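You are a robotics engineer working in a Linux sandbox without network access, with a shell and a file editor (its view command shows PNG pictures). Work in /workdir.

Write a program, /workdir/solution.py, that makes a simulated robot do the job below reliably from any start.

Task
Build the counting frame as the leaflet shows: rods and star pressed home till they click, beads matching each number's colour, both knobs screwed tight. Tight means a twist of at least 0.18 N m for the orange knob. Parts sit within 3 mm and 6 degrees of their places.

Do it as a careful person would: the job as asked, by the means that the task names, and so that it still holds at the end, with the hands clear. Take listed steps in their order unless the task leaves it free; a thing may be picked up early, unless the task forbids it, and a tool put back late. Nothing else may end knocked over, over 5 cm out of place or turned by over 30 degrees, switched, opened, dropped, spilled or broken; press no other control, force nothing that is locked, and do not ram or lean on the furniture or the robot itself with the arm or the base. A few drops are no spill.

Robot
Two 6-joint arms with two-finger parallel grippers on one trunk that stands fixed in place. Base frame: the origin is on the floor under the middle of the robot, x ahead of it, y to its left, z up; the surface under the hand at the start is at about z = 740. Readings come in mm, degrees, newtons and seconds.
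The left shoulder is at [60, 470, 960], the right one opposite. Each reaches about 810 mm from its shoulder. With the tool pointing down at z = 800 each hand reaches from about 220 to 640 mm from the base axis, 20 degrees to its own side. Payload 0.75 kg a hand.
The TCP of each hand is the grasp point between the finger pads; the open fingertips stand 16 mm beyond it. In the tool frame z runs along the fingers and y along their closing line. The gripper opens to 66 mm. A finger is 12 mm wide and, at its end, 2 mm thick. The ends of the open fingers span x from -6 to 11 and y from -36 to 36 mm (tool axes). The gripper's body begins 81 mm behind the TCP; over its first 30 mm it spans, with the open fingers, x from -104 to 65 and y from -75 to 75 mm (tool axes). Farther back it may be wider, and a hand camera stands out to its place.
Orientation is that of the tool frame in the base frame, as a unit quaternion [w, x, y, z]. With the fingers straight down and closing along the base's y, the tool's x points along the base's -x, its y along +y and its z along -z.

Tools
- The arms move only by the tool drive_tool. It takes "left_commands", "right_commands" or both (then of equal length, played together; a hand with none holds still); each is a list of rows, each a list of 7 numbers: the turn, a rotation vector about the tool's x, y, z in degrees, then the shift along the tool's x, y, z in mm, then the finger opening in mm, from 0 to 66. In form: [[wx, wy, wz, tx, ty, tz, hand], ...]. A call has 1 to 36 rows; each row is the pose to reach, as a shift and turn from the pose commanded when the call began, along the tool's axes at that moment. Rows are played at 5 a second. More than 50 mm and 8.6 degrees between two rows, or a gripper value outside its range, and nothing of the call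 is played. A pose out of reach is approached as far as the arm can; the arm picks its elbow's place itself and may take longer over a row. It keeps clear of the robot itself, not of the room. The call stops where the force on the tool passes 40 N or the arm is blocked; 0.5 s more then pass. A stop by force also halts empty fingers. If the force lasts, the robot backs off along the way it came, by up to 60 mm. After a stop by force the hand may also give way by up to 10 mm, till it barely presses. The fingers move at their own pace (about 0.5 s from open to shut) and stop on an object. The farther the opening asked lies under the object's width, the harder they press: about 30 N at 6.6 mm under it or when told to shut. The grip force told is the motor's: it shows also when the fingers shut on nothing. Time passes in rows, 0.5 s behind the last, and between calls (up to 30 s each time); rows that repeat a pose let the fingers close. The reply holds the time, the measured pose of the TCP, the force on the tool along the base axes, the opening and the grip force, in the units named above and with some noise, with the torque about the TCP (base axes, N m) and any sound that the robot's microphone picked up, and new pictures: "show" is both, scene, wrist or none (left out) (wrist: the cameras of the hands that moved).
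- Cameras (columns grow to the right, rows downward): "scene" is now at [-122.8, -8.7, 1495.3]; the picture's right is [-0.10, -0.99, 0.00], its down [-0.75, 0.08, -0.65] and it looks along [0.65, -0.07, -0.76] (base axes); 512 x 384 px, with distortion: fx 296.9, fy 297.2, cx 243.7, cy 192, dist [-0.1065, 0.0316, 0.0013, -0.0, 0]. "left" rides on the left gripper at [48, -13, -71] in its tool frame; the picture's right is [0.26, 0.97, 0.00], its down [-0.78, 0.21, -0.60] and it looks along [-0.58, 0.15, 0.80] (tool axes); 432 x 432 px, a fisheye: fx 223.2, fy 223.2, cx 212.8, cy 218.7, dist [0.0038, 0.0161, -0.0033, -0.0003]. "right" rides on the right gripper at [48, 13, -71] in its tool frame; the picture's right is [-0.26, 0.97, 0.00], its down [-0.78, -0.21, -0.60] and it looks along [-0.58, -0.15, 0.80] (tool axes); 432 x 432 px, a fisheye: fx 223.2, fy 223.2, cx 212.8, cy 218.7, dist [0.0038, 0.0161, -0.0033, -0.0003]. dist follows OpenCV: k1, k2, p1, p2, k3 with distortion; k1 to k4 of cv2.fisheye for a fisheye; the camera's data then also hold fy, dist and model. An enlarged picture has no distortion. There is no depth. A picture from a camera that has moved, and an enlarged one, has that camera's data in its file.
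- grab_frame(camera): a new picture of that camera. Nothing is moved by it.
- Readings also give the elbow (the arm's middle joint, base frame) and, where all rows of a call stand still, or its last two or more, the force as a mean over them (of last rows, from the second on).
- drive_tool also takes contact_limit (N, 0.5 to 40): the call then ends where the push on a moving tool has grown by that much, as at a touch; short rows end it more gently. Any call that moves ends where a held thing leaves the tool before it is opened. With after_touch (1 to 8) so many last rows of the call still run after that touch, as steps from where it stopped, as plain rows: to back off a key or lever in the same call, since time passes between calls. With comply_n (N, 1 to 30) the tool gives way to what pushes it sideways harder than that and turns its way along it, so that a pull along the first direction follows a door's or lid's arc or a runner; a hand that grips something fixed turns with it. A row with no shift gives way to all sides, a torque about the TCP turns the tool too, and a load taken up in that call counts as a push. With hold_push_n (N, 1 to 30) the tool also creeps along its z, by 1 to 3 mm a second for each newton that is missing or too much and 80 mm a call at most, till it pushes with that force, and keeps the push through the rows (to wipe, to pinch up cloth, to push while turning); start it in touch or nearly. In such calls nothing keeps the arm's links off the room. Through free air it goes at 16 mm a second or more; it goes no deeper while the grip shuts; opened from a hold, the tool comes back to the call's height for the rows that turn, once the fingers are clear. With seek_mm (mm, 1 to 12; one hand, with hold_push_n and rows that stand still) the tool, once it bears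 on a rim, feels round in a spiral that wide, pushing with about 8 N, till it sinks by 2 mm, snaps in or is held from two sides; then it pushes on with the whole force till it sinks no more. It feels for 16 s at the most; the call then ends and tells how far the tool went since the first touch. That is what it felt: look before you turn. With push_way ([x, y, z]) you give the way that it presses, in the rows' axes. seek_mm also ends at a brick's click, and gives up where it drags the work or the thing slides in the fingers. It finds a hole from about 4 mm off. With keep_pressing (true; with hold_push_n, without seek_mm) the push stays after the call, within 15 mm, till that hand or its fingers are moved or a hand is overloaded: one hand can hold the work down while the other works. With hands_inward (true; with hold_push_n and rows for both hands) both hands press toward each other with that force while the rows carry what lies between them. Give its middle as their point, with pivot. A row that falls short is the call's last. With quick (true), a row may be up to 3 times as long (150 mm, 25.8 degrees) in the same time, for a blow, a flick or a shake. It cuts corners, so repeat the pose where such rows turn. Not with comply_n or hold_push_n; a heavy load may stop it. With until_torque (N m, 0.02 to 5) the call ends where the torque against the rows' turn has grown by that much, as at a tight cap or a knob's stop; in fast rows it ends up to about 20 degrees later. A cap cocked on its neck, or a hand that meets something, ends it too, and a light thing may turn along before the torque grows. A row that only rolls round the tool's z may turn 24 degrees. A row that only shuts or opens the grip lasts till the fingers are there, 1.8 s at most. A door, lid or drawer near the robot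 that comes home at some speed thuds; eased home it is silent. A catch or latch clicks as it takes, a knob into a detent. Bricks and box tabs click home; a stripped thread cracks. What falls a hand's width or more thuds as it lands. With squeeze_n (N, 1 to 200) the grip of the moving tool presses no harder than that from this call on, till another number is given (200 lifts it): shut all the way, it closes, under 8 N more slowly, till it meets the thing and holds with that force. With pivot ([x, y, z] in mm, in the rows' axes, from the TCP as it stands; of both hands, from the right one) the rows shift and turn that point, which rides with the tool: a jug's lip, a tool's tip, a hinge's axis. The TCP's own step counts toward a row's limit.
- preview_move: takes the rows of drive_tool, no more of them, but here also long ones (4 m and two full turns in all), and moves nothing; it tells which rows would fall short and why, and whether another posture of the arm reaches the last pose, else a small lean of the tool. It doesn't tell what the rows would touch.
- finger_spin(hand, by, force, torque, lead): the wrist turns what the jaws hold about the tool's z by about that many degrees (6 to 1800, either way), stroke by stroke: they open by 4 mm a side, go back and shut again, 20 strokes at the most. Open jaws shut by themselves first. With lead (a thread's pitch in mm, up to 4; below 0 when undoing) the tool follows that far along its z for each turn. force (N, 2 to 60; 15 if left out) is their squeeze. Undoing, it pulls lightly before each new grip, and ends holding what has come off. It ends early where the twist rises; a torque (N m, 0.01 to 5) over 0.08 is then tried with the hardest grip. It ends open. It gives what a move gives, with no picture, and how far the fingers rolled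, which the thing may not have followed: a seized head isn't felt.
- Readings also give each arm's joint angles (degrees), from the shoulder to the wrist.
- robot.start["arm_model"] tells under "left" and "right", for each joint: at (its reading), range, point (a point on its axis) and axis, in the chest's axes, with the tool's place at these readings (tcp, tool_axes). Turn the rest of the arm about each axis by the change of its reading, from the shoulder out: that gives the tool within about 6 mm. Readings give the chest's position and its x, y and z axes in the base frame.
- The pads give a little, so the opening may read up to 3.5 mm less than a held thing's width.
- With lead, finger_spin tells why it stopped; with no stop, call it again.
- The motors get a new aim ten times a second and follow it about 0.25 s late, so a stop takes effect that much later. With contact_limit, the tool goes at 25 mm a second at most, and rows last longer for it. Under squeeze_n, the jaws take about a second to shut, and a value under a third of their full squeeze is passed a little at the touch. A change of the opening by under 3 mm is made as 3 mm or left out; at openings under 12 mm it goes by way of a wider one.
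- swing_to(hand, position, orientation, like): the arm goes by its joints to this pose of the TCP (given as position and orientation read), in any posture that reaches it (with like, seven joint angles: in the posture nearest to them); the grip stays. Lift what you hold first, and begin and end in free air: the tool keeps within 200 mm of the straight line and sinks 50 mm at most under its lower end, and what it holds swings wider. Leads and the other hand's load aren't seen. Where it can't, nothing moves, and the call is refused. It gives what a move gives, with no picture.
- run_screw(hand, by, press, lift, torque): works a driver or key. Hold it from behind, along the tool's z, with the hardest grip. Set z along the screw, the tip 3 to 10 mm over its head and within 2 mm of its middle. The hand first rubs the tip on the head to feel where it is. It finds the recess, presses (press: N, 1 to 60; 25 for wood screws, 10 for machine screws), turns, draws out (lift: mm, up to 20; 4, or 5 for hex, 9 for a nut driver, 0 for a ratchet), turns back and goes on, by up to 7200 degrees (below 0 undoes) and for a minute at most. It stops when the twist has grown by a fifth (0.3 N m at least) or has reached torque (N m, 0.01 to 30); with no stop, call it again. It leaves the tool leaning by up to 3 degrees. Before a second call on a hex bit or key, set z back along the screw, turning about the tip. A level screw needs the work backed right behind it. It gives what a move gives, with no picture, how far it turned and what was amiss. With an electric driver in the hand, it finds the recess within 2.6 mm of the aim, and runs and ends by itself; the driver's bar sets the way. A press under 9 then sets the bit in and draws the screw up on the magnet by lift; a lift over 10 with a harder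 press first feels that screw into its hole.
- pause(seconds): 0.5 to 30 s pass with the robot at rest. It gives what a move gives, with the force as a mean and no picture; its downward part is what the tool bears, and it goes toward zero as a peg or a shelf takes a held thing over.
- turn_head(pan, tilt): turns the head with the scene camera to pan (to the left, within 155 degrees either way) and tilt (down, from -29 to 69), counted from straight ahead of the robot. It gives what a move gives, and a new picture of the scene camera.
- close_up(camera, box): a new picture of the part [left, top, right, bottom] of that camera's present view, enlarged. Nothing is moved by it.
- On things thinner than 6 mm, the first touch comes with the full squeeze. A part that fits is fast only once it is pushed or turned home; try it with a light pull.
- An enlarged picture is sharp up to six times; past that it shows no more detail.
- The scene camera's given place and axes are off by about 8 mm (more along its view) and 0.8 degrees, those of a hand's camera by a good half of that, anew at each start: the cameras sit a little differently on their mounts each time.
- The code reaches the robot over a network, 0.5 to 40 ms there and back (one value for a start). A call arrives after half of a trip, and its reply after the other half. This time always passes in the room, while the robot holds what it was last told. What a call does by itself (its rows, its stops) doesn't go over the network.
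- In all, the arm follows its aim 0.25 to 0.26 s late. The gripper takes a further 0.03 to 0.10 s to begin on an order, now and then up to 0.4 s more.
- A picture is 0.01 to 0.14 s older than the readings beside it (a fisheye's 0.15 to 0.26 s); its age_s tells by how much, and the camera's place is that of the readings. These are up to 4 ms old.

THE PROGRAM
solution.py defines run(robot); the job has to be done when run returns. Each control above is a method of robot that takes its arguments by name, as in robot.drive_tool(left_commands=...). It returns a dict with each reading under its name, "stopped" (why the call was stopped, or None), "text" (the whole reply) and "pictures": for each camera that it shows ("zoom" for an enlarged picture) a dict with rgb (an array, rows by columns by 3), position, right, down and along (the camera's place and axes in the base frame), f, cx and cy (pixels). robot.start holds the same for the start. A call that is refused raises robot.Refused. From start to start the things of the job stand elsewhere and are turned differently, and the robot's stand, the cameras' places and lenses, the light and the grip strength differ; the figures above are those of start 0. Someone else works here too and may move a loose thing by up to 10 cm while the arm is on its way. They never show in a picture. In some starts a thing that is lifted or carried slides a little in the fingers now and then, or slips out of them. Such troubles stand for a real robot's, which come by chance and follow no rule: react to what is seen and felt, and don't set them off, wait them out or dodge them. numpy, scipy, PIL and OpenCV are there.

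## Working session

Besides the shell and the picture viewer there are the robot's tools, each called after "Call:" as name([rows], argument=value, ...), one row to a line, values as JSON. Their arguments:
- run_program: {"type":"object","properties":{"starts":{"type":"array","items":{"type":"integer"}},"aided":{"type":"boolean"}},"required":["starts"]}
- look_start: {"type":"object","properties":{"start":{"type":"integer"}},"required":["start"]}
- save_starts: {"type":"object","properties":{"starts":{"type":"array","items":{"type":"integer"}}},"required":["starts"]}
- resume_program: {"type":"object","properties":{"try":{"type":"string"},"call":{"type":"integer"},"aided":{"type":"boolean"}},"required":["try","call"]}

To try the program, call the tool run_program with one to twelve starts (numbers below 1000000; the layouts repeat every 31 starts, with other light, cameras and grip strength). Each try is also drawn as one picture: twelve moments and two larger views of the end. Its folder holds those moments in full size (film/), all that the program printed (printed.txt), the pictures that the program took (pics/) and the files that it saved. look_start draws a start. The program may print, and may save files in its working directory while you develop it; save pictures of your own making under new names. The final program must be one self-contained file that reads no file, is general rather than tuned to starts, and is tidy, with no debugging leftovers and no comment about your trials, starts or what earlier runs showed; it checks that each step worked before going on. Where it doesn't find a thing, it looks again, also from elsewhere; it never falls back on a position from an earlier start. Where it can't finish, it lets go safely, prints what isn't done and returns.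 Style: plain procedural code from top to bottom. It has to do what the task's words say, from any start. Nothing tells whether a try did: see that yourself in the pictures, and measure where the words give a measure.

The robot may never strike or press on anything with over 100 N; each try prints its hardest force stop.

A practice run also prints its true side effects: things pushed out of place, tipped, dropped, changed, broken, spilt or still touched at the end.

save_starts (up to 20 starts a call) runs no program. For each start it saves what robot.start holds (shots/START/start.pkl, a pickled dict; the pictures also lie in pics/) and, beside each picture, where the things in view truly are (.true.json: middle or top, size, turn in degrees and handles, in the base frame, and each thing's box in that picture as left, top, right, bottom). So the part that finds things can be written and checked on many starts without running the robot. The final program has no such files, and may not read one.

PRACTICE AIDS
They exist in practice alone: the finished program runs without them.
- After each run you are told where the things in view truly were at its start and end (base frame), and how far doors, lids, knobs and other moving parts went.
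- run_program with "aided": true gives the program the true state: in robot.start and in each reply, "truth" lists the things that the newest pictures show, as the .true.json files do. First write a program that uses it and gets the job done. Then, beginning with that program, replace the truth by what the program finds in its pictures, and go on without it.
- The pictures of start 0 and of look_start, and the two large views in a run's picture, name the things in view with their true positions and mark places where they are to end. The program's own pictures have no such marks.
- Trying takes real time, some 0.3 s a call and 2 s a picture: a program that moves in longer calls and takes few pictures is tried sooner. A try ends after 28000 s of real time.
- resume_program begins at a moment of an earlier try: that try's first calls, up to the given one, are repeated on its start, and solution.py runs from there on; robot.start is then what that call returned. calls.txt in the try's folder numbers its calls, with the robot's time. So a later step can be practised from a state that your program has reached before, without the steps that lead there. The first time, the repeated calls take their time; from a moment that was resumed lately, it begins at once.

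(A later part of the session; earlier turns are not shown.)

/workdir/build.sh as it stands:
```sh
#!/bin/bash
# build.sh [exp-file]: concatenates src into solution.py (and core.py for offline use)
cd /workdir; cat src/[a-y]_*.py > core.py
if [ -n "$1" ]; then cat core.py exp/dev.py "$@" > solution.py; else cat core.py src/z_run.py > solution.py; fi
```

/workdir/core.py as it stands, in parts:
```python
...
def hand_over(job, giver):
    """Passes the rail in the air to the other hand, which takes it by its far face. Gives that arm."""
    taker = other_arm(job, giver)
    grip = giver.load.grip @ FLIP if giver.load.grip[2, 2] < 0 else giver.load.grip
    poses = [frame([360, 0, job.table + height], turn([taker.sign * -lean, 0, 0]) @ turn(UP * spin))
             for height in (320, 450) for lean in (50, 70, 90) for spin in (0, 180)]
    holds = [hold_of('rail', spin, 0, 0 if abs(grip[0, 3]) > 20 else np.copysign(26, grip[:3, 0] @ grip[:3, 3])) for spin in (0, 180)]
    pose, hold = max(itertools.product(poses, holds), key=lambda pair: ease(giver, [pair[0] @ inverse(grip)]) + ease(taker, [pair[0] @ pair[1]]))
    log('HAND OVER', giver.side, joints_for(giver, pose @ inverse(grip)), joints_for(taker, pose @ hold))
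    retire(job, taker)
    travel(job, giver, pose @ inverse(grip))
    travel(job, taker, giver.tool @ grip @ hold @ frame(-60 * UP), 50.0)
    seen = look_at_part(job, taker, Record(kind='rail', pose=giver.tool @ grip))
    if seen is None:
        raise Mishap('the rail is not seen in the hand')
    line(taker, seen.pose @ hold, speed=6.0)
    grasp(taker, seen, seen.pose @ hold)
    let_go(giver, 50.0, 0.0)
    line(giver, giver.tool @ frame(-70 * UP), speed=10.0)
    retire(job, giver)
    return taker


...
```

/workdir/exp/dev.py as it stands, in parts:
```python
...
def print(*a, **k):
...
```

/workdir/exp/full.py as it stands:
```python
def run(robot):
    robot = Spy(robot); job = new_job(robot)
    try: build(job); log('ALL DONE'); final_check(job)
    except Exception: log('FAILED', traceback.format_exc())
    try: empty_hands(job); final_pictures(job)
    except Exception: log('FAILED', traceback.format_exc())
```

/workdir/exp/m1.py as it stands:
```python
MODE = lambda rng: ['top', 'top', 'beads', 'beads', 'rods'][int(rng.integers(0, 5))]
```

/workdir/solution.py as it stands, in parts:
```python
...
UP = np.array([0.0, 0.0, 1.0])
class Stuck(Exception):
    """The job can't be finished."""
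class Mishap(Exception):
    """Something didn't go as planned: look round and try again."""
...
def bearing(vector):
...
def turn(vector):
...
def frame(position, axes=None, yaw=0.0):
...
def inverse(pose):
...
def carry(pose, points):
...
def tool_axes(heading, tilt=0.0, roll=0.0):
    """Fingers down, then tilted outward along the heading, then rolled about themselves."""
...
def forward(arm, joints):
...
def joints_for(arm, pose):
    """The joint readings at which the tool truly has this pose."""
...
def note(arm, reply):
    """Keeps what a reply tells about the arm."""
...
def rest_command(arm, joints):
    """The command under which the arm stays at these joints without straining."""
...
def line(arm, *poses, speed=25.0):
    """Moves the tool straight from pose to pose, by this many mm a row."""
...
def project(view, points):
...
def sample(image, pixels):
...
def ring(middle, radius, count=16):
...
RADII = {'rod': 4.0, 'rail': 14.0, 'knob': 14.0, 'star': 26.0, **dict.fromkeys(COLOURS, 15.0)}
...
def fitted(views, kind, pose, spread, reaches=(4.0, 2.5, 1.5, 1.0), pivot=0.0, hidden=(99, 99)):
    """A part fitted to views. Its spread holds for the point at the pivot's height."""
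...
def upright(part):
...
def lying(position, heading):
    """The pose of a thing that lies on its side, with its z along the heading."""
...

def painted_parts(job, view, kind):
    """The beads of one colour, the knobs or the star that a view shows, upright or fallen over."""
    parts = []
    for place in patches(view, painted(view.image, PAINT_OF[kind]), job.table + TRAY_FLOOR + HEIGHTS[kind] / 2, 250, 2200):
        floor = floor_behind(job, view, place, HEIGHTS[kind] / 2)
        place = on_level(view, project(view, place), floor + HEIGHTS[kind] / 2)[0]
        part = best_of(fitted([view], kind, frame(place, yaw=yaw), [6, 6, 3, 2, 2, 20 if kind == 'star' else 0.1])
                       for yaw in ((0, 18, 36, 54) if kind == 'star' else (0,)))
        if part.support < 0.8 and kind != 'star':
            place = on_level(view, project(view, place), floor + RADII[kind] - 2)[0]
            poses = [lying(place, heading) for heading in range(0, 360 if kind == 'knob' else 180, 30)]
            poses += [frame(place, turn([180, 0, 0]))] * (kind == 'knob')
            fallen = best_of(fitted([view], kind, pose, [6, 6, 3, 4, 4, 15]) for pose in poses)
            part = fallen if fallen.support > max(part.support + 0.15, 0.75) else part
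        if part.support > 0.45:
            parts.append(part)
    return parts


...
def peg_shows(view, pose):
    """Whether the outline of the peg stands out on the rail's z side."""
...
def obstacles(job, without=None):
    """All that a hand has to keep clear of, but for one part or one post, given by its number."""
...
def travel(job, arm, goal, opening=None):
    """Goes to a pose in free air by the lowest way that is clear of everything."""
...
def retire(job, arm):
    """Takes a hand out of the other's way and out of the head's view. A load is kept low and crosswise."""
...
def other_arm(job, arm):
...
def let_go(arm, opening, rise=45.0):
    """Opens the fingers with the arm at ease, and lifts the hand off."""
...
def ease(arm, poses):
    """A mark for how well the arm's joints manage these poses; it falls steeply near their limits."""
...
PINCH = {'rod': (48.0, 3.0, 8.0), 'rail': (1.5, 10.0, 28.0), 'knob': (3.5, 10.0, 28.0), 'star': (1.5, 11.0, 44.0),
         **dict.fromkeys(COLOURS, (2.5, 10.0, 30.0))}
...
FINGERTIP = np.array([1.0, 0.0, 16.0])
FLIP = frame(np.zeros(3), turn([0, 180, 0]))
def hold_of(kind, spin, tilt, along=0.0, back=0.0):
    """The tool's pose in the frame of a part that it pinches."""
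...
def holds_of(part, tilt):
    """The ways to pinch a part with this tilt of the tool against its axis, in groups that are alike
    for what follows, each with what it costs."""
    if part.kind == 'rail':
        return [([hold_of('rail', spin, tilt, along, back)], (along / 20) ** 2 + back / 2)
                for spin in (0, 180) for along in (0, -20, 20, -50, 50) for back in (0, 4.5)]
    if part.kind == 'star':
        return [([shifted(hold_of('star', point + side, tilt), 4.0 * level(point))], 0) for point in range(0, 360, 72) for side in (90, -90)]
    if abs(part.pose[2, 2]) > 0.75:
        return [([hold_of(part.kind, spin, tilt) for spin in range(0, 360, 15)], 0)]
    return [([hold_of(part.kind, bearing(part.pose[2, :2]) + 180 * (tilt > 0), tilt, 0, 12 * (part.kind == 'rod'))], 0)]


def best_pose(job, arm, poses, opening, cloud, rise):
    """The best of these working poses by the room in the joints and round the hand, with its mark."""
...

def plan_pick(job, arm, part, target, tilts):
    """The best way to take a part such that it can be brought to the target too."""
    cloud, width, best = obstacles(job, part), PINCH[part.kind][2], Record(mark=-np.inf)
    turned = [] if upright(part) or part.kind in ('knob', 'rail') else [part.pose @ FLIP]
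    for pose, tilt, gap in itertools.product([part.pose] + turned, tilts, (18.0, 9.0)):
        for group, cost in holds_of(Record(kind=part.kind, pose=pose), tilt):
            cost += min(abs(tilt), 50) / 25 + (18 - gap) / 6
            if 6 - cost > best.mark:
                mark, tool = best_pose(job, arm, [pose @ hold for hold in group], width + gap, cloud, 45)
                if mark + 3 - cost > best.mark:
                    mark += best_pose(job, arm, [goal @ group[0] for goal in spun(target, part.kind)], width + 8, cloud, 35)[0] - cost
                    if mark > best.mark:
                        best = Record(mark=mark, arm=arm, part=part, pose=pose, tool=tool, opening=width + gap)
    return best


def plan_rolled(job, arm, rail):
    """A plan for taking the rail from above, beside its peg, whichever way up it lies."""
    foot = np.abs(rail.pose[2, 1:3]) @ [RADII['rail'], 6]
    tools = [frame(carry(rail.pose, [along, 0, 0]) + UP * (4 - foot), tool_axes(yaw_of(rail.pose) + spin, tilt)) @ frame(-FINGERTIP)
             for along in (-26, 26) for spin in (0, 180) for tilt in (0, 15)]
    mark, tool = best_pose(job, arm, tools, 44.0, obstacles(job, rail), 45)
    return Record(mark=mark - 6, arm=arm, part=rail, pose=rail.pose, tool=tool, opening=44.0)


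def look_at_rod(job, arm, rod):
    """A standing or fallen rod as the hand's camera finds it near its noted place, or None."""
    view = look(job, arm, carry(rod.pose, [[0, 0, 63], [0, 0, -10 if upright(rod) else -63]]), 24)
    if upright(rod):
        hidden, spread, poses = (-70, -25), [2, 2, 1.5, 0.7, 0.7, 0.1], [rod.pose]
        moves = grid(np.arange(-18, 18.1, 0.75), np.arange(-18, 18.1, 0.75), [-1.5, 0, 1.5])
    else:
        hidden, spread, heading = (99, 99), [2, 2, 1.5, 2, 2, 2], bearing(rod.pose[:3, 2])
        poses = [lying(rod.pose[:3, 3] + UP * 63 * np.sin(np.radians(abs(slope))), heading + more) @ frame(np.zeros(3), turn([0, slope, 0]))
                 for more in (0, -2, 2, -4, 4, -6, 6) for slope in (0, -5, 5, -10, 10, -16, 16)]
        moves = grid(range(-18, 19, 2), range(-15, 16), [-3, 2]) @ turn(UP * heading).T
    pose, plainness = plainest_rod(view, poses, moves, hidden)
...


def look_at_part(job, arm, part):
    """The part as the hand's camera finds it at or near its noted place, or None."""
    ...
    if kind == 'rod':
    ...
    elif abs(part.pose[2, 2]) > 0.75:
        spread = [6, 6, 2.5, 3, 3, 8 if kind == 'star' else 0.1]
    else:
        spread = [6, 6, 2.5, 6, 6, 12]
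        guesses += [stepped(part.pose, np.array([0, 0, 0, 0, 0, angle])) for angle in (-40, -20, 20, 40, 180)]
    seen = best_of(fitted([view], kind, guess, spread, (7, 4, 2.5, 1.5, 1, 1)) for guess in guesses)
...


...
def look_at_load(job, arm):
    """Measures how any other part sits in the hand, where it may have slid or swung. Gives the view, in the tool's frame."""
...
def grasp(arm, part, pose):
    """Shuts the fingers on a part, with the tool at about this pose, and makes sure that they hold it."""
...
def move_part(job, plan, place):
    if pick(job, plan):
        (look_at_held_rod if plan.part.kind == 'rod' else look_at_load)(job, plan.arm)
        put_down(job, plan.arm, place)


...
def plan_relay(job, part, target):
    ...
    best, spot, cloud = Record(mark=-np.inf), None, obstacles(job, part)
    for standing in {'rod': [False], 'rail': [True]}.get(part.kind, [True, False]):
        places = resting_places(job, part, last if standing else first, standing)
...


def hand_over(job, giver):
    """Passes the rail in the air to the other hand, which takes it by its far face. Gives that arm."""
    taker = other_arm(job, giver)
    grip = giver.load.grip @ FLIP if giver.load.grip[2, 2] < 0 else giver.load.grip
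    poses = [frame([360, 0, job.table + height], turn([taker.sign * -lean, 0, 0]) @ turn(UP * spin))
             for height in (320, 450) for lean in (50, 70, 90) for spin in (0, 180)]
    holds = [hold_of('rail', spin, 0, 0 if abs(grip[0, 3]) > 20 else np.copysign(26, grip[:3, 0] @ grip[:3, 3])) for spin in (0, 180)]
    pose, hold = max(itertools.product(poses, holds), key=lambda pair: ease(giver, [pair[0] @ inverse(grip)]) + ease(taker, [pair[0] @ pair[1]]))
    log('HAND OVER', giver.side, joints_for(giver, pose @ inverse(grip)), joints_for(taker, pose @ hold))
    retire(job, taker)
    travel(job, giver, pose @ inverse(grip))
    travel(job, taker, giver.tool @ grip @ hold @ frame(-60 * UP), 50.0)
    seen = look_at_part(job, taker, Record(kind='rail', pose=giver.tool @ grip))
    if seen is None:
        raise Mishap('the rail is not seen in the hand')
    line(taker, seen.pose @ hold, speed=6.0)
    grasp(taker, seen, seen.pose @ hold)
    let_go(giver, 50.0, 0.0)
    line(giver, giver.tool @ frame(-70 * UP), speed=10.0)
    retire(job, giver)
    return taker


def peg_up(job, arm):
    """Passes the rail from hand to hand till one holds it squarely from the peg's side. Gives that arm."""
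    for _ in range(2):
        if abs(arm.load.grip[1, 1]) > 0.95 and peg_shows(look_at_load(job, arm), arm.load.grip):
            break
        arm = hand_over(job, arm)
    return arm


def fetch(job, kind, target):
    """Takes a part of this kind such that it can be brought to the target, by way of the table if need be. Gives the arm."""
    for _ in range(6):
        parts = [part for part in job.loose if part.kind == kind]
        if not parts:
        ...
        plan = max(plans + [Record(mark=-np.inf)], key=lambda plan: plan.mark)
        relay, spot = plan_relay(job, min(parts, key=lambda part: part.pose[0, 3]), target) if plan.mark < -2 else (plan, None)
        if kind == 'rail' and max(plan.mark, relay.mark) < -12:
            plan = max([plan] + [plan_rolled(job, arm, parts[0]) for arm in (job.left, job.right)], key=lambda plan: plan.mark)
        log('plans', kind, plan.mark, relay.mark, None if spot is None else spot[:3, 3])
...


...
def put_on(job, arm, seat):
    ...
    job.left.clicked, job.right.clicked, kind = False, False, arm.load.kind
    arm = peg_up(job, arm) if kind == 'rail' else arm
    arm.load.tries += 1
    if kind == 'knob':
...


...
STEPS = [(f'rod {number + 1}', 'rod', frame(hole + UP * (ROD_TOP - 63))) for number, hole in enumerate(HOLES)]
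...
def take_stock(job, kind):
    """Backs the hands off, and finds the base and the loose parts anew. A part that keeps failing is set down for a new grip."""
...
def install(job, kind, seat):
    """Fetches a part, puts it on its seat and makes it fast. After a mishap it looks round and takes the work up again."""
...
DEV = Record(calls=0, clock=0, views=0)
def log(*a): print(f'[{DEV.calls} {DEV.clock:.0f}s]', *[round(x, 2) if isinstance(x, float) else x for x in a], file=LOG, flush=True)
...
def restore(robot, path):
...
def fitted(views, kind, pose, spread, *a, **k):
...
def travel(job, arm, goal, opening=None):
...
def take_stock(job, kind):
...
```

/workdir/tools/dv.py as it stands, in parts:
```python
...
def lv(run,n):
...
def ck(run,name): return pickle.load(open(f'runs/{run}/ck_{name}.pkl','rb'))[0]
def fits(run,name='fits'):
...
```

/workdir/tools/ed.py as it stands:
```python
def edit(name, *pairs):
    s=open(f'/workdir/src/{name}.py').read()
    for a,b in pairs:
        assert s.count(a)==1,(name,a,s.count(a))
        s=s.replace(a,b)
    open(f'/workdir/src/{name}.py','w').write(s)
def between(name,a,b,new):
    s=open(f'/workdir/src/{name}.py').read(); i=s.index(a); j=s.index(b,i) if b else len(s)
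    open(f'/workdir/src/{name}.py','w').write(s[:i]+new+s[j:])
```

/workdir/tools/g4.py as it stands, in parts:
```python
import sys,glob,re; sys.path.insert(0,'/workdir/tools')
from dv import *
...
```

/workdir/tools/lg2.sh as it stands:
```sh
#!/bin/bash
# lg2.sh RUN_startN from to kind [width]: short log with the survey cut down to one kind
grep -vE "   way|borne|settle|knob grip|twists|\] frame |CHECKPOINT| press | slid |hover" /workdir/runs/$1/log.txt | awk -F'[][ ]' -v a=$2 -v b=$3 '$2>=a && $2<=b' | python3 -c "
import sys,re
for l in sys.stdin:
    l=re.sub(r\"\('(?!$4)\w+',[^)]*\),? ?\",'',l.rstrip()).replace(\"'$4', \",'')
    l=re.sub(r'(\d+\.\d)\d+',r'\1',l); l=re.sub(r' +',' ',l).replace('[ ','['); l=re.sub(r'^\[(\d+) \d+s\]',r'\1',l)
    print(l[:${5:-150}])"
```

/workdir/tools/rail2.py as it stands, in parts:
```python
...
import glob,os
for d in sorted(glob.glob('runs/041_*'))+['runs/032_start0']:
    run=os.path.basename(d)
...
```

View /workdir/view/a.png

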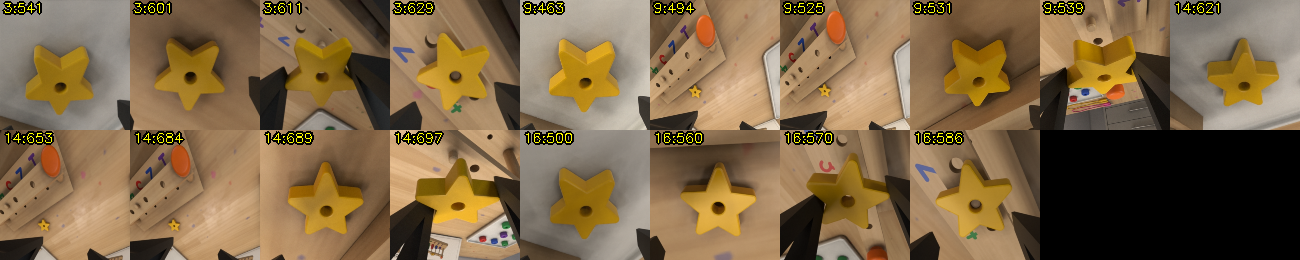

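```bash
cd /workdir && cat > /tmp/e.py <<'E'
import sys; sys.path.insert(0,'/workdir/tools')
from ed import *
edit('f_parts',
('''def painted_parts(job, view, kind):''','''def on_its_head(view, place):
    """Whether a knob that stands about here shows its hole."""
    pose = fitted([view], 'knob', frame(place, turn([180, 0, 0])), [6, 6, 4, 1, 1, 0.1], (9, 6, 4, 2.5, 1.5, 1)).pose
    hole, neck = (np.median(sample(view.image[..., 0], project(view, carry(pose, ring(-12 * UP, radius)[0]))[None])) for radius in (2.0, 6.5))
    log('   knob hole', hole / neck)
    return hole < 0.75 * neck


def painted_parts(job, view, kind):'''),
('''            poses += [frame(place, turn([180, 0, 0]))] * (kind == 'knob')
''',''))
edit('j_pick',
('''    return [([hold_of(part.kind, bearing(part.pose[2, :2]) + 180 * (tilt > 0), tilt, 0, 12 * (part.kind == 'rod'))], 0)]''',
 '''    return [([hold_of(part.kind, bearing(part.pose[2, :2]) + 180 * (tilt > 0), tilt)], 0)]'''),
('''        poses = [lying(rod.pose[:3, 3] + UP * 63 * np.sin(np.radians(abs(slope))), heading + more) @ frame(np.zeros(3), turn([0, slope, 0]))
''','''        flat = rod.pose[:3, 3] - UP * 63 * abs(rod.pose[2, 2])
        poses = [lying(flat + UP * 63 * np.sin(np.radians(abs(slope))), heading + more) @ frame(np.zeros(3), turn([0, slope, 0]))
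'''),
('''        spread = [6, 6, 2.5, 3, 3, 8 if kind == 'star' else 0.1]
''','''        spread = [6, 6, 2.5, 3, 3, 8 if kind == 'star' else 0.1]
        if kind == 'knob' and on_its_head(view, part.pose[:3, 3]) == upright(part):
            guesses = [part.pose @ FLIP]
'''),
('''        (look_at_held_rod if plan.part.kind == 'rod' else look_at_load)(job, plan.arm)
''','''        look_at_load(job, plan.arm)
'''),
("for standing in {'rod': [False], 'rail': [True]}.get(part.kind, [True, False]):","for standing in [True] if part.kind == 'rail' else [True, False]:"),
('''def plan_pick(job, arm, part, target, tilts):
    """The best way to take a part such that it can be brought to the target too."""
''','''def plan_pick(job, arm, part, target, tilts):
    """The best way to take a part such that it can be brought to the target too."""
    if part.kind == 'rod' and not upright(part):
        return plan_from_above(job, arm, part)
'''),
("if plan.mark < -2 else (plan, None)","if plan.mark < -2 and kind != 'rod' else (plan, None)"),
("[plan_rolled(job, arm, parts[0])","[plan_from_above(job, arm, parts[0])"))
between('j_pick','def plan_rolled','def look_at_rod','')
edit('j_pick',('def plan_pick(','''def plan_from_above(job, arm, part):
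    """A plan for taking the rail or a fallen rod crosswise beside its middle, whichever way up it lies."""
    if part.kind == 'rail':
        axis, depth, opening = part.pose[:3, 0], np.abs(part.pose[2, 1:3]) @ [RADII['rail'], 6] - 4, 44.0
    else:
        axis, depth, opening = part.pose[:3, 2], 1.0, 22.0
    tools = [frame(part.pose[:3, 3] + along * axis - UP * depth, tool_axes(bearing(axis) + spin, tilt)) @ frame(-FINGERTIP)
             for along in (-26, 26) for spin in (0, 180) for tilt in (0, 15, 30)]
    mark, tool = best_pose(job, arm, tools, opening, obstacles(job, part), 45)
    return Record(mark=mark - 6, arm=arm, part=part, pose=part.pose, tool=tool, opening=opening)


def plan_pick('''))
between('j_pick','def hand_over','def fetch','''def hand_over(job, giver):
    """Passes the rail or a rod in the air to the other hand, which takes it squarely from the far side. Gives that arm."""
    taker, kind = other_arm(job, giver), giver.load.kind
    grip = giver.load.grip @ FLIP if inverse(giver.load.grip)[2, 3] > 0 else giver.load.grip
    if kind == 'rail':
        leans, spins, along = (50, 70, 90), (0, 180), 0 if abs(grip[0, 3]) > 20 else -np.copysign(26, inverse(grip)[0, 3])
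    else:
        leans, spins, along = (20, 35), range(0, 360, 30), 0
    poses = [frame([360, 0, job.table + height], turn([taker.sign * -lean, 0, 0]) @ turn(UP * spin))
             for height in (230, 320, 450) for lean in leans for spin in spins]
    pose, hold = max(itertools.product(poses, [hold_of(kind, spin, 0, along) for spin in spins]),
                     key=lambda pair: ease(giver, [pair[0] @ inverse(grip)]) + ease(taker, [pair[0] @ pair[1]]))
    log('HAND OVER', giver.side, pose[:3, 3], pose[:3, 2], joints_for(giver, pose @ inverse(grip)), joints_for(taker, pose @ hold))
    retire(job, taker)
    travel(job, giver, pose @ inverse(grip))
    job.loose.append(Record(kind=kind, pose=giver.tool @ grip))
    travel(job, taker, giver.tool @ grip @ hold @ frame(-60 * UP), PINCH[kind][2] + 22)
    seen = look_at_part(job, taker, job.loose.pop())
    if seen is None:
        raise Mishap(f'the {kind} is not seen in the hand')
    line(taker, seen.pose @ hold, speed=6.0)
    grasp(taker, seen, seen.pose @ hold)
    let_go(giver, PINCH[kind][2] + 22, 0.0)
    line(giver, giver.tool @ frame(-70 * UP), speed=10.0)
    retire(job, giver)
    return taker


def held_right(job, arm):
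    """Whether a rod is held by its end, and the rail squarely from its peg's side."""
    if arm.load.kind == 'rail':
        return abs(arm.load.grip[1, 1]) > 0.95 and peg_shows(look_at_load(job, arm), arm.load.grip)
    return arm.load.kind != 'rod' or abs(inverse(arm.load.grip)[2, 3] + FINGERTIP[2] * arm.load.grip[2, 2]) > 30


''')
edit('k_place',('''    arm = peg_up(job, arm) if kind == 'rail' else arm
''','''    for _ in range(2):
        if held_right(job, arm):
            break
        arm = hand_over(job, arm)
'''))
E
python3 /tmp/e.py && ./build.sh exp/full.py && python3 tools/lint.py solution.py | tail -3; grep -n "^def new_job" -A14 src/e_calibration.py src/*.py | head -20; cat src/i_drag.py | head -142
```

```text
undefined []
unused ['_', 'balls_of', 'restore', 'star_point', 'stroke_outline', 'time']
dups {'fitted', 'look'}
src/e_calibration.py:119:def new_job(robot):
src/e_calibration.py-120-    """Parks the arms, so that the head's camera sees the whole table, and sets up the records."""
src/e_calibration.py-121-    job = Record(robot=robot, left=new_arm(robot, 'left'), right=new_arm(robot, 'right'), table=TABLE, base=None,
src/e_calibration.py-122-                 empty_holes=[0, 1, 2, 3], loose=[], built=[], phantoms=[], earlier=[], rims=np.zeros((0, 4)), holder=np.zeros((0, 4)), lane=LANE)
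src/e_calibration.py-123-    for arm in (job.left, job.right):
src/e_calibration.py-124-        swing(arm, parked(arm))
src/e_calibration.py-125-    picture = robot.turn_head(pan=0, tilt=50)['pictures']['scene']
src/e_calibration.py-126-    job.scene = Record(side='scene', lens=picture, given=picture_pose(picture), error=np.zeros(6), balance=None)
src/e_calibration.py-127-    return job
--
src/e_calibration.py:119:def new_job(robot):
src/e_calibration.py-120-    """Parks the arms, so that the head's camera sees the whole table, and sets up the records."""
src/e_calibration.py-121-    job = Record(robot=robot, left=new_arm(robot, 'left'), right=new_arm(robot, 'right'), table=TABLE, base=None,
src/e_calibration.py-122-                 empty_holes=[0, 1, 2, 3], loose=[], built=[], phantoms=[], earlier=[], rims=np.zeros((0, 4)), holder=np.zeros((0, 4)), lane=LANE)
src/e_calibration.py-123-    for arm in (job.left, job.right):
src/e_calibration.py-124-        swing(arm, parked(arm))
src/e_calibration.py-125-    picture = robot.turn_head(pan=0, tilt=50)['pictures']['scene']
src/e_calibration.py-126-    job.scene = Record(side='scene', lens=picture, given=picture_pose(picture), error=np.zeros(6), balance=None)
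src/e_calibration.py-127-    return job


# ---------------------------------------------------------------- bringing the base within reach
# The base is too far off for upright work and too heavy to lift. Drawn by a post, it follows like a trailer.

TRAILER, WORKING_PLACE = 225.0, 285 - 10j
PULLS = np.array([[post, heading, distance] for post in (0, 1) for heading in range(0, 360, 15) for distance in (20, 45, 80, 130, 190)], float)


def spots(states, points):
    """Where points of the base's top lie for states of x, y and yaw, as complex numbers."""
    return (states[..., 0] + 1j * states[..., 1])[..., None] + np.exp(1j * np.radians(states[..., 2:])) * (points[..., 0] + 1j * points[..., 1])


def pulled(states, pulls, share=1.0):
    """The states after pulls of post, heading and distance."""
    post = (POSTS[:, 0] + 1j * POSTS[:, 1])[pulls[..., 0].astype(int)]
    yaw, heading = np.radians(states[..., 2]), np.radians(pulls[..., 1])
    skew = wrap(yaw + np.angle(post) - heading, 2 * np.pi)
    turned = yaw + 2 * np.arctan(np.tan(skew / 2) * np.exp(-share * pulls[..., 2] / TRAILER)) - skew
    middle = states[..., 0] + 1j * states[..., 1] + share * pulls[..., 2] * np.exp(1j * heading) + post * (np.exp(1j * yaw) - np.exp(1j * turned))
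    return np.stack([middle.real, middle.imag, np.degrees(turned)], -1)


def crowding(states, cloud):
    """How far the base, with a margin round it, reaches into things or beyond the free part of the table."""
    local = (cloud[:, 0] + 1j * cloud[:, 1] - spots(states, np.zeros((1, 2)))) * np.exp(-1j * np.radians(states[..., 2:]))
    depth = np.minimum(BASE_HALF[0] - np.abs(local.real), BASE_HALF[1] - np.abs(local.imag)) + cloud[:, 3] + 12
    corners = spots(states, grid([-1, 1], [-1, 1]) * BASE_HALF[:2]).real
    return np.maximum.reduce([depth.max(-1, initial=0), 215 - corners.min(-1), corners.max(-1) - LEAFLET_EDGE])


def astray(states):
    """How far the base's ends are from standing across the table at the working place."""
    ends = spots(states, POSTS * [1, 0, 0]) - WORKING_PLACE
    return np.minimum(*(np.abs(ends - way * 1j * POSTS[:, 0]).max(-1) for way in (1, -1)))


def free_arms(job):
    return [arm for arm in (job.left, job.right) if not arm.load]


def plan_pull(job):
    """The first of the few pulls that best bring the base to the working place."""
    cloud = np.vstack([job.rims[::2], *(placed(part.pose, BALLS[part.kind])[::5] for part in job.loose)])
    states, firsts, costs, best = job.placements[-1][None], np.zeros(1, int), np.zeros(1), []
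    cloud = cloud[(np.abs(cloud[:, 1]) < 420) & (cloud[:, 2] < job.table + BASE_HEIGHT + 10)]
    for depth in range(5):
        before, pull = np.divmod(np.arange(len(states) * len(PULLS)), len(PULLS))
        after = pulled(states[before], PULLS[pull])
        hitch = np.stack([spots(state, POSTS[PULLS[pull, 0].astype(int), None])[:, 0] for state in (states[before], after)])
        reach = np.min([np.abs(hitch - complex(*arm.shoulder[:2])).max(0) for arm in free_arms(job)], 0)
        swung = np.abs(after[:, 2] - states[before, 2])
        cost = costs[before] + 14 + 0.03 * PULLS[pull, 2] + 0.15 * np.maximum(reach - 620, 0) + 0.3 * swung * (swung > 25)
        order = np.argsort(np.where((reach < 715) & (swung < 36), cost + astray(after), np.inf))[:1500]
        order = order[(reach[order] < 715) & (swung[order] < 36)]
        start = crowding(states, cloud)[before[order]]
        for share in (0.33, 0.67, 1.0):
            cost[order] += 1.5 * np.maximum(crowding(pulled(states[before[order]], PULLS[pull[order]], share), cloud) - start * (1 - share), 0)
        order = order[np.argsort(cost[order] + astray(after[order]))]
        order = order[np.sort(np.unique(np.round(after[order] / [20, 20, 8]), axis=0, return_index=True)[1])][:120]
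        if not len(order):
            break
        states, firsts, costs = after[order], (pull[order] if depth == 0 else firsts[before[order]]), cost[order]
        best += zip(costs + 3 * np.maximum(astray(states) - 12, 0), firsts)
    if not best:
        raise Stuck('neither post of the base is within reach')
    return PULLS[min(best)[1]]


def plan_post_grip(job, pull):
    """The arm and the poses at which it takes the post and lets it go."""
    number, way = int(pull[0]), level(pull[1]) * pull[2]
    post, cloud, plans = carry(job.base, POSTS[number]), obstacles(job, number), []
    own, swung = placed(frame(post), POST_BALLS), pulled(job.placements[-1], pull)[2] - job.placements[-1][2]
    for arm, tilt, height in itertools.product(free_arms(job), (0, 15, 30, 45), (35, 50, 65, 82)):
        if length(post[:2] - arm.shoulder[:2]) > 760:
            continue
        for axes in pinches(arm, post, tilt):
            start = frame(post + UP * height, axes)
            end = frame(start[:3, 3] + way, turn(UP * swung) @ axes)
            mark = ease(arm, [start, end, shifted(start, UP * (160 - height)), shifted(end, UP * (160 - height))])
            mark += 3 * abs(axes[:, 1] @ unit(way)) - height / 25
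            if mark > max([plan[0] for plan in plans], default=-60):
                room = min(clearance(start, hand_boxes(40), cloud), clearance(start, hand_boxes(40)[8:], own))
                plans += [(mark + 1.5 * min(room - 6, 0), arm, start, end)] * bool(room > 0)
    if not plans:
        raise Stuck('no hand can take the base by a post')
    return max(plans, key=lambda plan: plan[0])[1:]


def pull_base(job, pull):
    """Makes one pull, unless the post is no longer where it was seen."""
    arm, start, end = plan_post_grip(job, pull)
    make_way(job, arm)
    rise = job.base[2, 3] + 160 - start[2, 3]
    travel(job, arm, shifted(start, UP * rise), 40.0)
    tip = job.base @ frame(POSTS[int(pull[0])] + UP * STUD_TOP)
    post = fitted([look(job, arm, carry(tip, [[0, 0, 0], [0, 0, -50]]), 20)], 'post', tip, [5, 5, 1, 1, 1, 0.1], (7, 4, 2.5, 1.5, 1))
    log('post', arm.side, 'support', post.support, 'shift', post.pose[:3, 3] - tip[:3, 3], 'joints', arm.joints)
    if post.support < 0.3:
        return
    shift = (post.pose[:3, 3] - tip[:3, 3]) * [1, 1, 0]
    settle(arm, shifted(start, shift), np.zeros(3), 2.5, rise=rise)
    set_grip(arm, SHUT)
    log('grip', arm.width, arm.reply[arm.side + '_grasp_force'])
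    if 12 < arm.width < 22:
        line(arm, shifted(end, shift), speed=10.0)
        log('pulled', step_between(shifted(end, shift), arm.tool), arm.width, arm.force)
    let_go(arm, 40.0, rise)


def bring_base(job):
    """Draws the base till it stands across the table at the working place, within both arms' reach."""
    mishaps, distances = 0, []
    for _ in range(16):
        distances.append(astray(job.placements[-1]))
        stalled = distances[-1] < 115 and min(distances[:-4], default=np.inf) < distances[-1] + 10
        if distances[-1] < 24 or stalled or mishaps == 3:
            break
        pull = plan_pull(job)
        log('state', job.placements[-1], 'pull', pull, 'expect', pulled(job.placements[-1], pull))
        try:
            pull_base(job, pull)
        except Mishap as mishap:
            print(f'While drawing the base: {mishap}.')
            log('MISHAP', mishap)
            mishaps += 1
            back_off(job)
        find_base(job)
    if astray(job.placements[-1]) > 125:
        raise Stuck('the base could not be brought within reach')


def set_up_base(job):
    """Brings the base to the working place, and refines the calibration there."""
    bring_base(job)
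    job.lane = LANE[:0]
    for arm in free_arms(job):
        sight_base(job, arm, ((300, 0, 15, 0), (300, 30, 20, 50), (300, -30, 20, -40)))
        swing(arm, parked(arm))
    log('calibration', calibrate(job), job.placements[-1], job.table)
```

```bash
cd /workdir && cat > /tmp/e.py <<'E'
import sys; sys.path.insert(0,'/workdir/tools')
from ed import *
edit('j_pick',
("axis, depth, opening = part.pose[:3, 0], np.abs(part.pose[2, 1:3]) @ [RADII['rail'], 6] - 4, 44.0","aside, depth, opening = 26 * part.pose[:3, 0], np.abs(part.pose[2, 1:3]) @ [RADII['rail'], 6] - 4, 44.0"),
("axis, depth, opening = part.pose[:3, 2], 1.0, 22.0","aside, depth, opening = 20 * part.pose[:3, 2], 1.0, 22.0"),
("along * axis - UP * depth, tool_axes(bearing(axis)","side * aside - UP * depth, tool_axes(bearing(aside)"),
("for along in (-26, 26) for spin in (0, 180) for tilt in (0, 15, 30)","for side in (-1, 1) for spin in (0, 180) for tilt in (0, 15, 30)"),
("abs(inverse(arm.load.grip)[2, 3] + FINGERTIP[2] * arm.load.grip[2, 2]) > 30","abs(inverse(arm.load.grip)[2, 3]) > 34"),
("for height in (230, 320, 450)","for height in (320, 450)"))
E
python3 /tmp/e.py && ./build.sh exp/full.py && cat > /tmp/m.py <<'E'
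import sys; sys.path.insert(0,'/workdir/tools'); sys.path.insert(0,'/workdir')
from dv import *
import core, glob, time
job=ck('045_start11','rod_1')
for giver,taker in ((job.left,job.right),(job.right,job.left)):
  for side,tilt in itertools.product((-1,1),(0,15,30)):
    rod=lying([400,0,744],0); tool=frame(rod[:3,3]+side*20*rod[:3,2]-UP,tool_axes(0,tilt))@frame(-FINGERTIP)
    g=inverse(tool)@rod; grip=g@FLIP if inverse(g)[2,3]>0 else g
    out=[]
    for H in ((230,),(320,450)):
        spins=range(0,360,30)
        poses=[frame([360,0,740+h],turn([taker.sign*-lean,0,0])@turn(UP*s)) for h in H for lean in (20,35) for s in spins]
        pose,hold=max(itertools.product(poses,[hold_of('rod',s,0) for s in spins]),key=lambda p:ease(giver,[p[0]@inverse(grip)])+ease(taker,[p[0]@p[1]]))
        out.append((round(ease(giver,[pose@inverse(grip)]),1),round(ease(taker,[pose@hold,pose@hold@frame(-60*UP)]),1),int(pose[2,3]),pose[:3,2].round(2).tolist(),(pose@inverse(grip))[:3,2].round(1).tolist()))
    print(giver.side,side,tilt,str(out).replace('np.float64',''))
# knob hole ratio on stored hand views
R=[]
core.log=lambda *a: R.append(a[1])
res=[]
for r in sorted(glob.glob('runs/045_*'))+sorted(glob.glob('runs/041_*'))[:5]:
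    r=r[5:]; seen=set()
    for n,k,g,p,s in fits(r):
        if k!='knob' or n in seen or s<.6 or abs(p[2,2])<.9 or p[2,3]<700: continue
        seen.add(n); v=lv(r,n); v.camera=Record(side=v.side); on_its_head(v,g[:3,3]); res.append((round(float(R[-1]),2),r[2:],n,v.side[0]))
res.sort(); print(len(res)); print([x for x in res if x[0]<.86 and x[3]!='s']); print([x for x in res if x[0]<.86 and x[3]=='s'])
E
python3 /tmp/m.py
```

```text
left -1 0 [((1.0), (2.4), 970, [0.0, -0.57, 0.82], [-0.5, -0.7, -0.5]), ((1.3), (2.4), 1060, [0.0, -0.57, 0.82], [-0.0, -0.8, -0.6])]
left -1 15 [((0.6), (2.4), 970, [0.0, -0.57, 0.82], [-0.5, -0.8, -0.3]), ((0.8), (2.4), 1060, [0.0, -0.57, 0.82], [-0.5, -0.8, -0.3])]
left -1 30 [((0.0), (2.4), 970, [0.0, -0.57, 0.82], [-0.4, -0.9, -0.0]), ((0.3), (2.4), 1060, [0.0, -0.57, 0.82], [-0.4, -0.9, -0.0])]
left 1 0 [((0.9), (2.6), 970, [0.0, -0.34, 0.94], [-0.5, -0.8, -0.3]), ((1.1), (2.4), 1060, [0.0, -0.57, 0.82], [-0.0, -0.8, -0.6])]
left 1 15 [((1.2), (2.6), 970, [0.0, -0.34, 0.94], [-0.5, -0.7, -0.5]), ((1.5), (2.4), 1060, [0.0, -0.57, 0.82], [-0.0, -0.6, -0.8])]
left 1 30 [((1.7), (2.4), 970, [0.0, -0.57, 0.82], [-0.0, -0.4, -0.9]), ((1.7), (2.4), 1060, [0.0, -0.57, 0.82], [-0.0, -0.4, -0.9])]
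right -1 0 [((1.1), (2.3), 970, [0.0, 0.57, 0.82], [-0.5, 0.7, -0.5]), ((1.3), (2.3), 1060, [0.0, 0.57, 0.82], [0.0, 0.8, -0.6])]
right -1 15 [((0.7), (2.3), 970, [0.0, 0.57, 0.82], [-0.5, 0.8, -0.3]), ((0.8), (2.3), 1060, [0.0, 0.57, 0.82], [-0.5, 0.8, -0.3])]
right -1 30 [((0.3), (2.3), 970, [0.0, 0.57, 0.82], [-0.4, 0.9, -0.0]), ((0.5), (2.3), 1060, [0.0, 0.57, 0.82], [-0.8, 0.6, 0.2])]
right 1 0 [((0.9), (2.6), 970, [0.0, 0.34, 0.94], [-0.5, 0.8, -0.3]), ((1.2), (2.3), 1060, [0.0, 0.57, 0.82], [0.0, 0.8, -0.6])]
right 1 15 [((1.4), (2.3), 970, [0.0, 0.57, 0.82], [0.0, 0.6, -0.8]), ((1.5), (2.3), 1060, [0.0, 0.57, 0.82], [0.0, 0.6, -0.8])]
right 1 30 [((1.7), (2.3), 970, [0.0, 0.57, 0.82], [0.0, 0.4, -0.9]), ((1.7), (2.3), 1060, [0.0, 0.57, 0.82], [0.0, 0.4, -0.9])]
474
[(0.26, '5_start1', 414, 'r'), (0.33, '5_start5', 422, 'r'), (0.39, '5_start5', 417, 'l'), (0.47, '5_start5', 484, 'r'), (0.48, '5_start5', 439, 'r'), (0.48, '5_start5', 446, 'r'), (0.48, '5_start5', 470, 'r'), (0.48, '5_start5', 477, 'r'), (0.48, '5_start5', 491, 'r'), (0.49, '5_start1', 436, 'r'), (0.49, '5_start1', 446, 'r'), (0.49, '5_start5', 453, 'r'), (0.49, '5_start5', 460, 'r')]
[(0.27, '5_start1', 406, 's'), (0.29, '5_start1', 409, 's'), (0.29, '5_start1', 411, 's')]
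```

```bash
cd /workdir && cat > /tmp/e.py <<'E'
import sys; sys.path.insert(0,'/workdir/tools')
from ed import *
edit('j_pick',
("tool_axes(bearing(aside) + spin, tilt)","tool_axes(bearing(-side * aside) + spin, tilt)"),
("for side in (-1, 1) for spin in (0, 180) for tilt in (0, 15, 30)","for side in (-1, 1) for spin, tilt in ((180, 0), (0, 0), (0, 15), (0, 30))"))
E
python3 /tmp/e.py; cat > exp/r2.py <<'E'
def build(job):
    robot = job.robot
    job.__dict__.update(restore(robot, f'/workdir/runs/{RESUME[0]}/ck_{RESUME[1]}.pkl').__dict__); DEV.calls = RESUME[2]
    for arm in (job.left, job.right):
        note(arm, robot.start); arm.opening = arm.width; arm.command = forward(arm, rest_command(arm, arm.joints))
    _ts = take_stock
    def limited(job, kind):
        DEV.stock = getattr(DEV, 'stock', 0) + 1
        if DEV.stock > RESUME[3]: raise Stuck('enough')
        _ts(job, kind)
    globals()['take_stock'] = limited
    name, kind, seat = next(s for s in STEPS if s[0].replace(' ', '_') == RESUME[1])
    take_stock(job, kind)
    install(job, kind, seat)
def final_check(job): pass
def new_job(robot): return Record(robot=robot)
E
echo "RESUME = ('045_start1', 'knob_2', 398, 4)" > exp/rr.py; ./build.sh exp/full.py exp/r2.py exp/rr.py; python3 tools/lint.py solution.py | tail -3; sed -n 396,400p runs/045_start1/calls.txt | cut -c1-120
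```

```text
undefined []
unused ['_', 'balls_of', 'star_point', 'stroke_outline', 'time']
dups {'build', 'final_check', 'look', 'fitted', 'new_job'}
396 594.2 s drive_tool
397 595.3 s drive_tool
398 596.6 s drive_tool
399 597.5 s drive_tool
400 598.6 s drive_tool
```

Call:
resume_program(try="045_start1", call=398)

```text
start 1: the program ran to its end; ended at 870 s after 201 calls; force stops 0; side effects: none; picture: runs/046_start1/film.png
truly, at the start (base frame, mm): counting frame base middle [565.0, 29.0, 813.0], turned -102.0 degrees; purple bead middle [564.0, 343.0, 754.0], turned -95.0 degrees; blue bead middle [438.0, 420.0, 754.0], turned -95.0 degrees; blue bead middle [633.0, 370.0, 754.0], turned -95.0 degrees; red bead middle [501.0, 381.0, 754.0], turned -95.0 degrees; red bead middle [627.0, 304.0, 754.0], turned -95.0 degrees; red bead middle [507.0, 447.0, 754.0], turned -95.0 degrees; green bead middle [433.0, 354.0, 754.0], turned -95.0 degrees; green bead middle [639.0, 436.0, 754.0], turned -95.0 degrees; green bead middle [496.0, 316.0, 754.0], turned -95.0 degrees; green bead middle [580.0, 417.0, 754.0], turned -148.0 degrees; top rail middle [365.0, -94.0, 750.0], turned -81.0 degrees; bead rod middle [485.0, -378.0, 812.0], turned -90.0 degrees; bead rod middle [535.0, -378.0, 812.0], turned -90.0 degrees; bead rod middle [585.0, -378.0, 812.0], turned -90.0 degrees; bead rod middle [635.0, -378.0, 812.0], turned -90.0 degrees
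truly, at the end (base frame, mm): counting frame base middle [282.0, -6.0, 813.0], turned -96.0 degrees; purple bead middle [564.0, 343.0, 754.0], turned -95.0 degrees; blue bead middle [438.0, 420.0, 754.0], turned -95.0 degrees; blue bead middle [633.0, 370.0, 754.0], turned -95.0 degrees; red bead middle [501.0, 381.0, 754.0], turned -95.0 degrees; red bead middle [627.0, 304.0, 754.0], turned -95.0 degrees; red bead middle [507.0, 447.0, 754.0], turned -95.0 degrees; green bead middle [433.0, 354.0, 754.0], turned -95.0 degrees; green bead middle [639.0, 436.0, 754.0], turned -95.0 degrees; green bead middle [496.0, 316.0, 754.0], turned -95.0 degrees; green bead middle [580.0, 417.0, 754.0], turned -148.0 degrees; top rail middle [299.0, -8.0, 878.0], turned -96.0 degrees; bead rod middle [485.0, -378.0, 812.0], turned -90.0 degrees; bead rod middle [535.0, -378.0, 812.0], turned -90.0 degrees; bead rod middle [585.0, -378.0, 812.0], turned -90.0 degrees; bead rod middle [635.0, -378.0, 812.0], turned -90.0 degrees
```

```bash
cd /workdir && tools/lg2.sh 046_start1 0 900 knob | grep -vE "knob hole|look knob support (1.0|0.9) 6|thread" | head -40; ./build.sh exp/full.py exp/drop.py exp/m1.py; cat > exp/m2.py <<'E'
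MODE = lambda rng: 'rods'
E
./build.sh exp/full.py exp/drop.py exp/m2.py
```

```text
412 survey [(473, -126, 757, 1.0, 1.0), ]
412 plans knob 5.9 5.9 None
412 PICK knob right 5.9 46.0 [39.6 50.0 67.3 0.8 62.5 -6.2] tilt 0.8 [473.2 -126.2 756.8]
415 plans knob -inf -1.4 [400. -90. 754.3]
415 PICK knob right -1.4 46.0 [22.9 52.2 79.7 59.0 56.3 59.0] tilt 45.2 [482.1 -128.2 752.6]
423 grip 26.4 28.0 [0.4 0.4 -1.4 -0.1 -0.0 0.3] 30.4
426 load knob support 0.9 57 1 step [-1.0 0.1 -1.6 0.0 -0.2 -0.0] grip [2.2 0.1 4.7]
431 plans knob -inf 1.0 [400. -90. 754.3]
431 PICK knob right 1.0 46.0 [36.1 51.1 72.7 33.8 66.9 -118.8] tilt 30.0 [402.9 -91.6 754.1]
439 grip 26.4 28.0 [0.8 -0.1 -0.3 -0.2 -0.1 0.1] 29.3
442 load knob support 0.6 39 1 step [2.6 0.0 -0.6 -0.0 -0.3 -0.0] grip [4.7 0.0 7.6]
447 plans knob -inf 1.0 [400. -90. 754.3]
447 PICK knob right 1.0 46.0 [36.2 50.9 73.0 33.9 66.8 -118.8] tilt 30.0 [401.7 -91.3 754.3]
455 grip 26.4 28.0 [-1.1 -1.5 -0.5 -0.1 -0.0 0.2] 30.0
458 load knob support 0.6 39 1 step [2.3 0.0 -1.4 -0.0 -0.2 -0.1] grip [4.9 0.0 6.4]
463 plans knob -inf 1.0 [400. -90. 754.3]
463 PICK knob right 1.0 46.0 [36.2 50.8 73.2 33.9 66.7 -118.9 ] tilt 30.0 [401.5 -91.7 754.4]
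471 grip 26.4 28.0 [-0.1 -0.0 -0.4 -0.1 0.0 -0.0] 30.1
474 load knob support 0.6 40 1 step [1.9 0.0 -0.9 -0.0 -0.1 -0.0] grip [4.8 0.0 6.9]
479 plans knob -inf 1.0 [400. -90. 754.3]
479 PICK knob right 1.0 46.0 [36.2 50.7 73.6 33.9 66.5 -119.0] tilt 30.0 [400.6 -92.4 754.0]
487 grip 26.4 28.0 [0.1 -0.2 0.4 -0.2 -0.1 0.0] 29.7
490 load knob support 0.6 39 1 step [2.8 0.1 -1.3 -0.0 -0.5 -0.0] grip [5.7 0.1 7.4]
495 MISHAP the knob could not be taken
508 survey []
514 search knob [(411, 141, 758, 0.4)]
514 plans knob -49.5 1.4 [400. -60. 752.3]
514 PICK knob left 1.4 46.0 [-37.6 33.4 103.4 -25.5 29.6 57.1] tilt 20.1 [411.2 140.7 758.1]
518 look knob support 0.0 0 step [0. 0. 0. 0. 0. 0.]
518 MISHAP the knob is not where it was
531 survey []
537 search knob []
540 search knob []
543 search knob [(396, -86, 756, 0.8)]
543 plans knob -inf -47.8 [490. -300. 754.3]
543 MISHAP no hand can take the knob as it lies
553 survey []
559 search knob []
562 search knob []
565 search knob []
```

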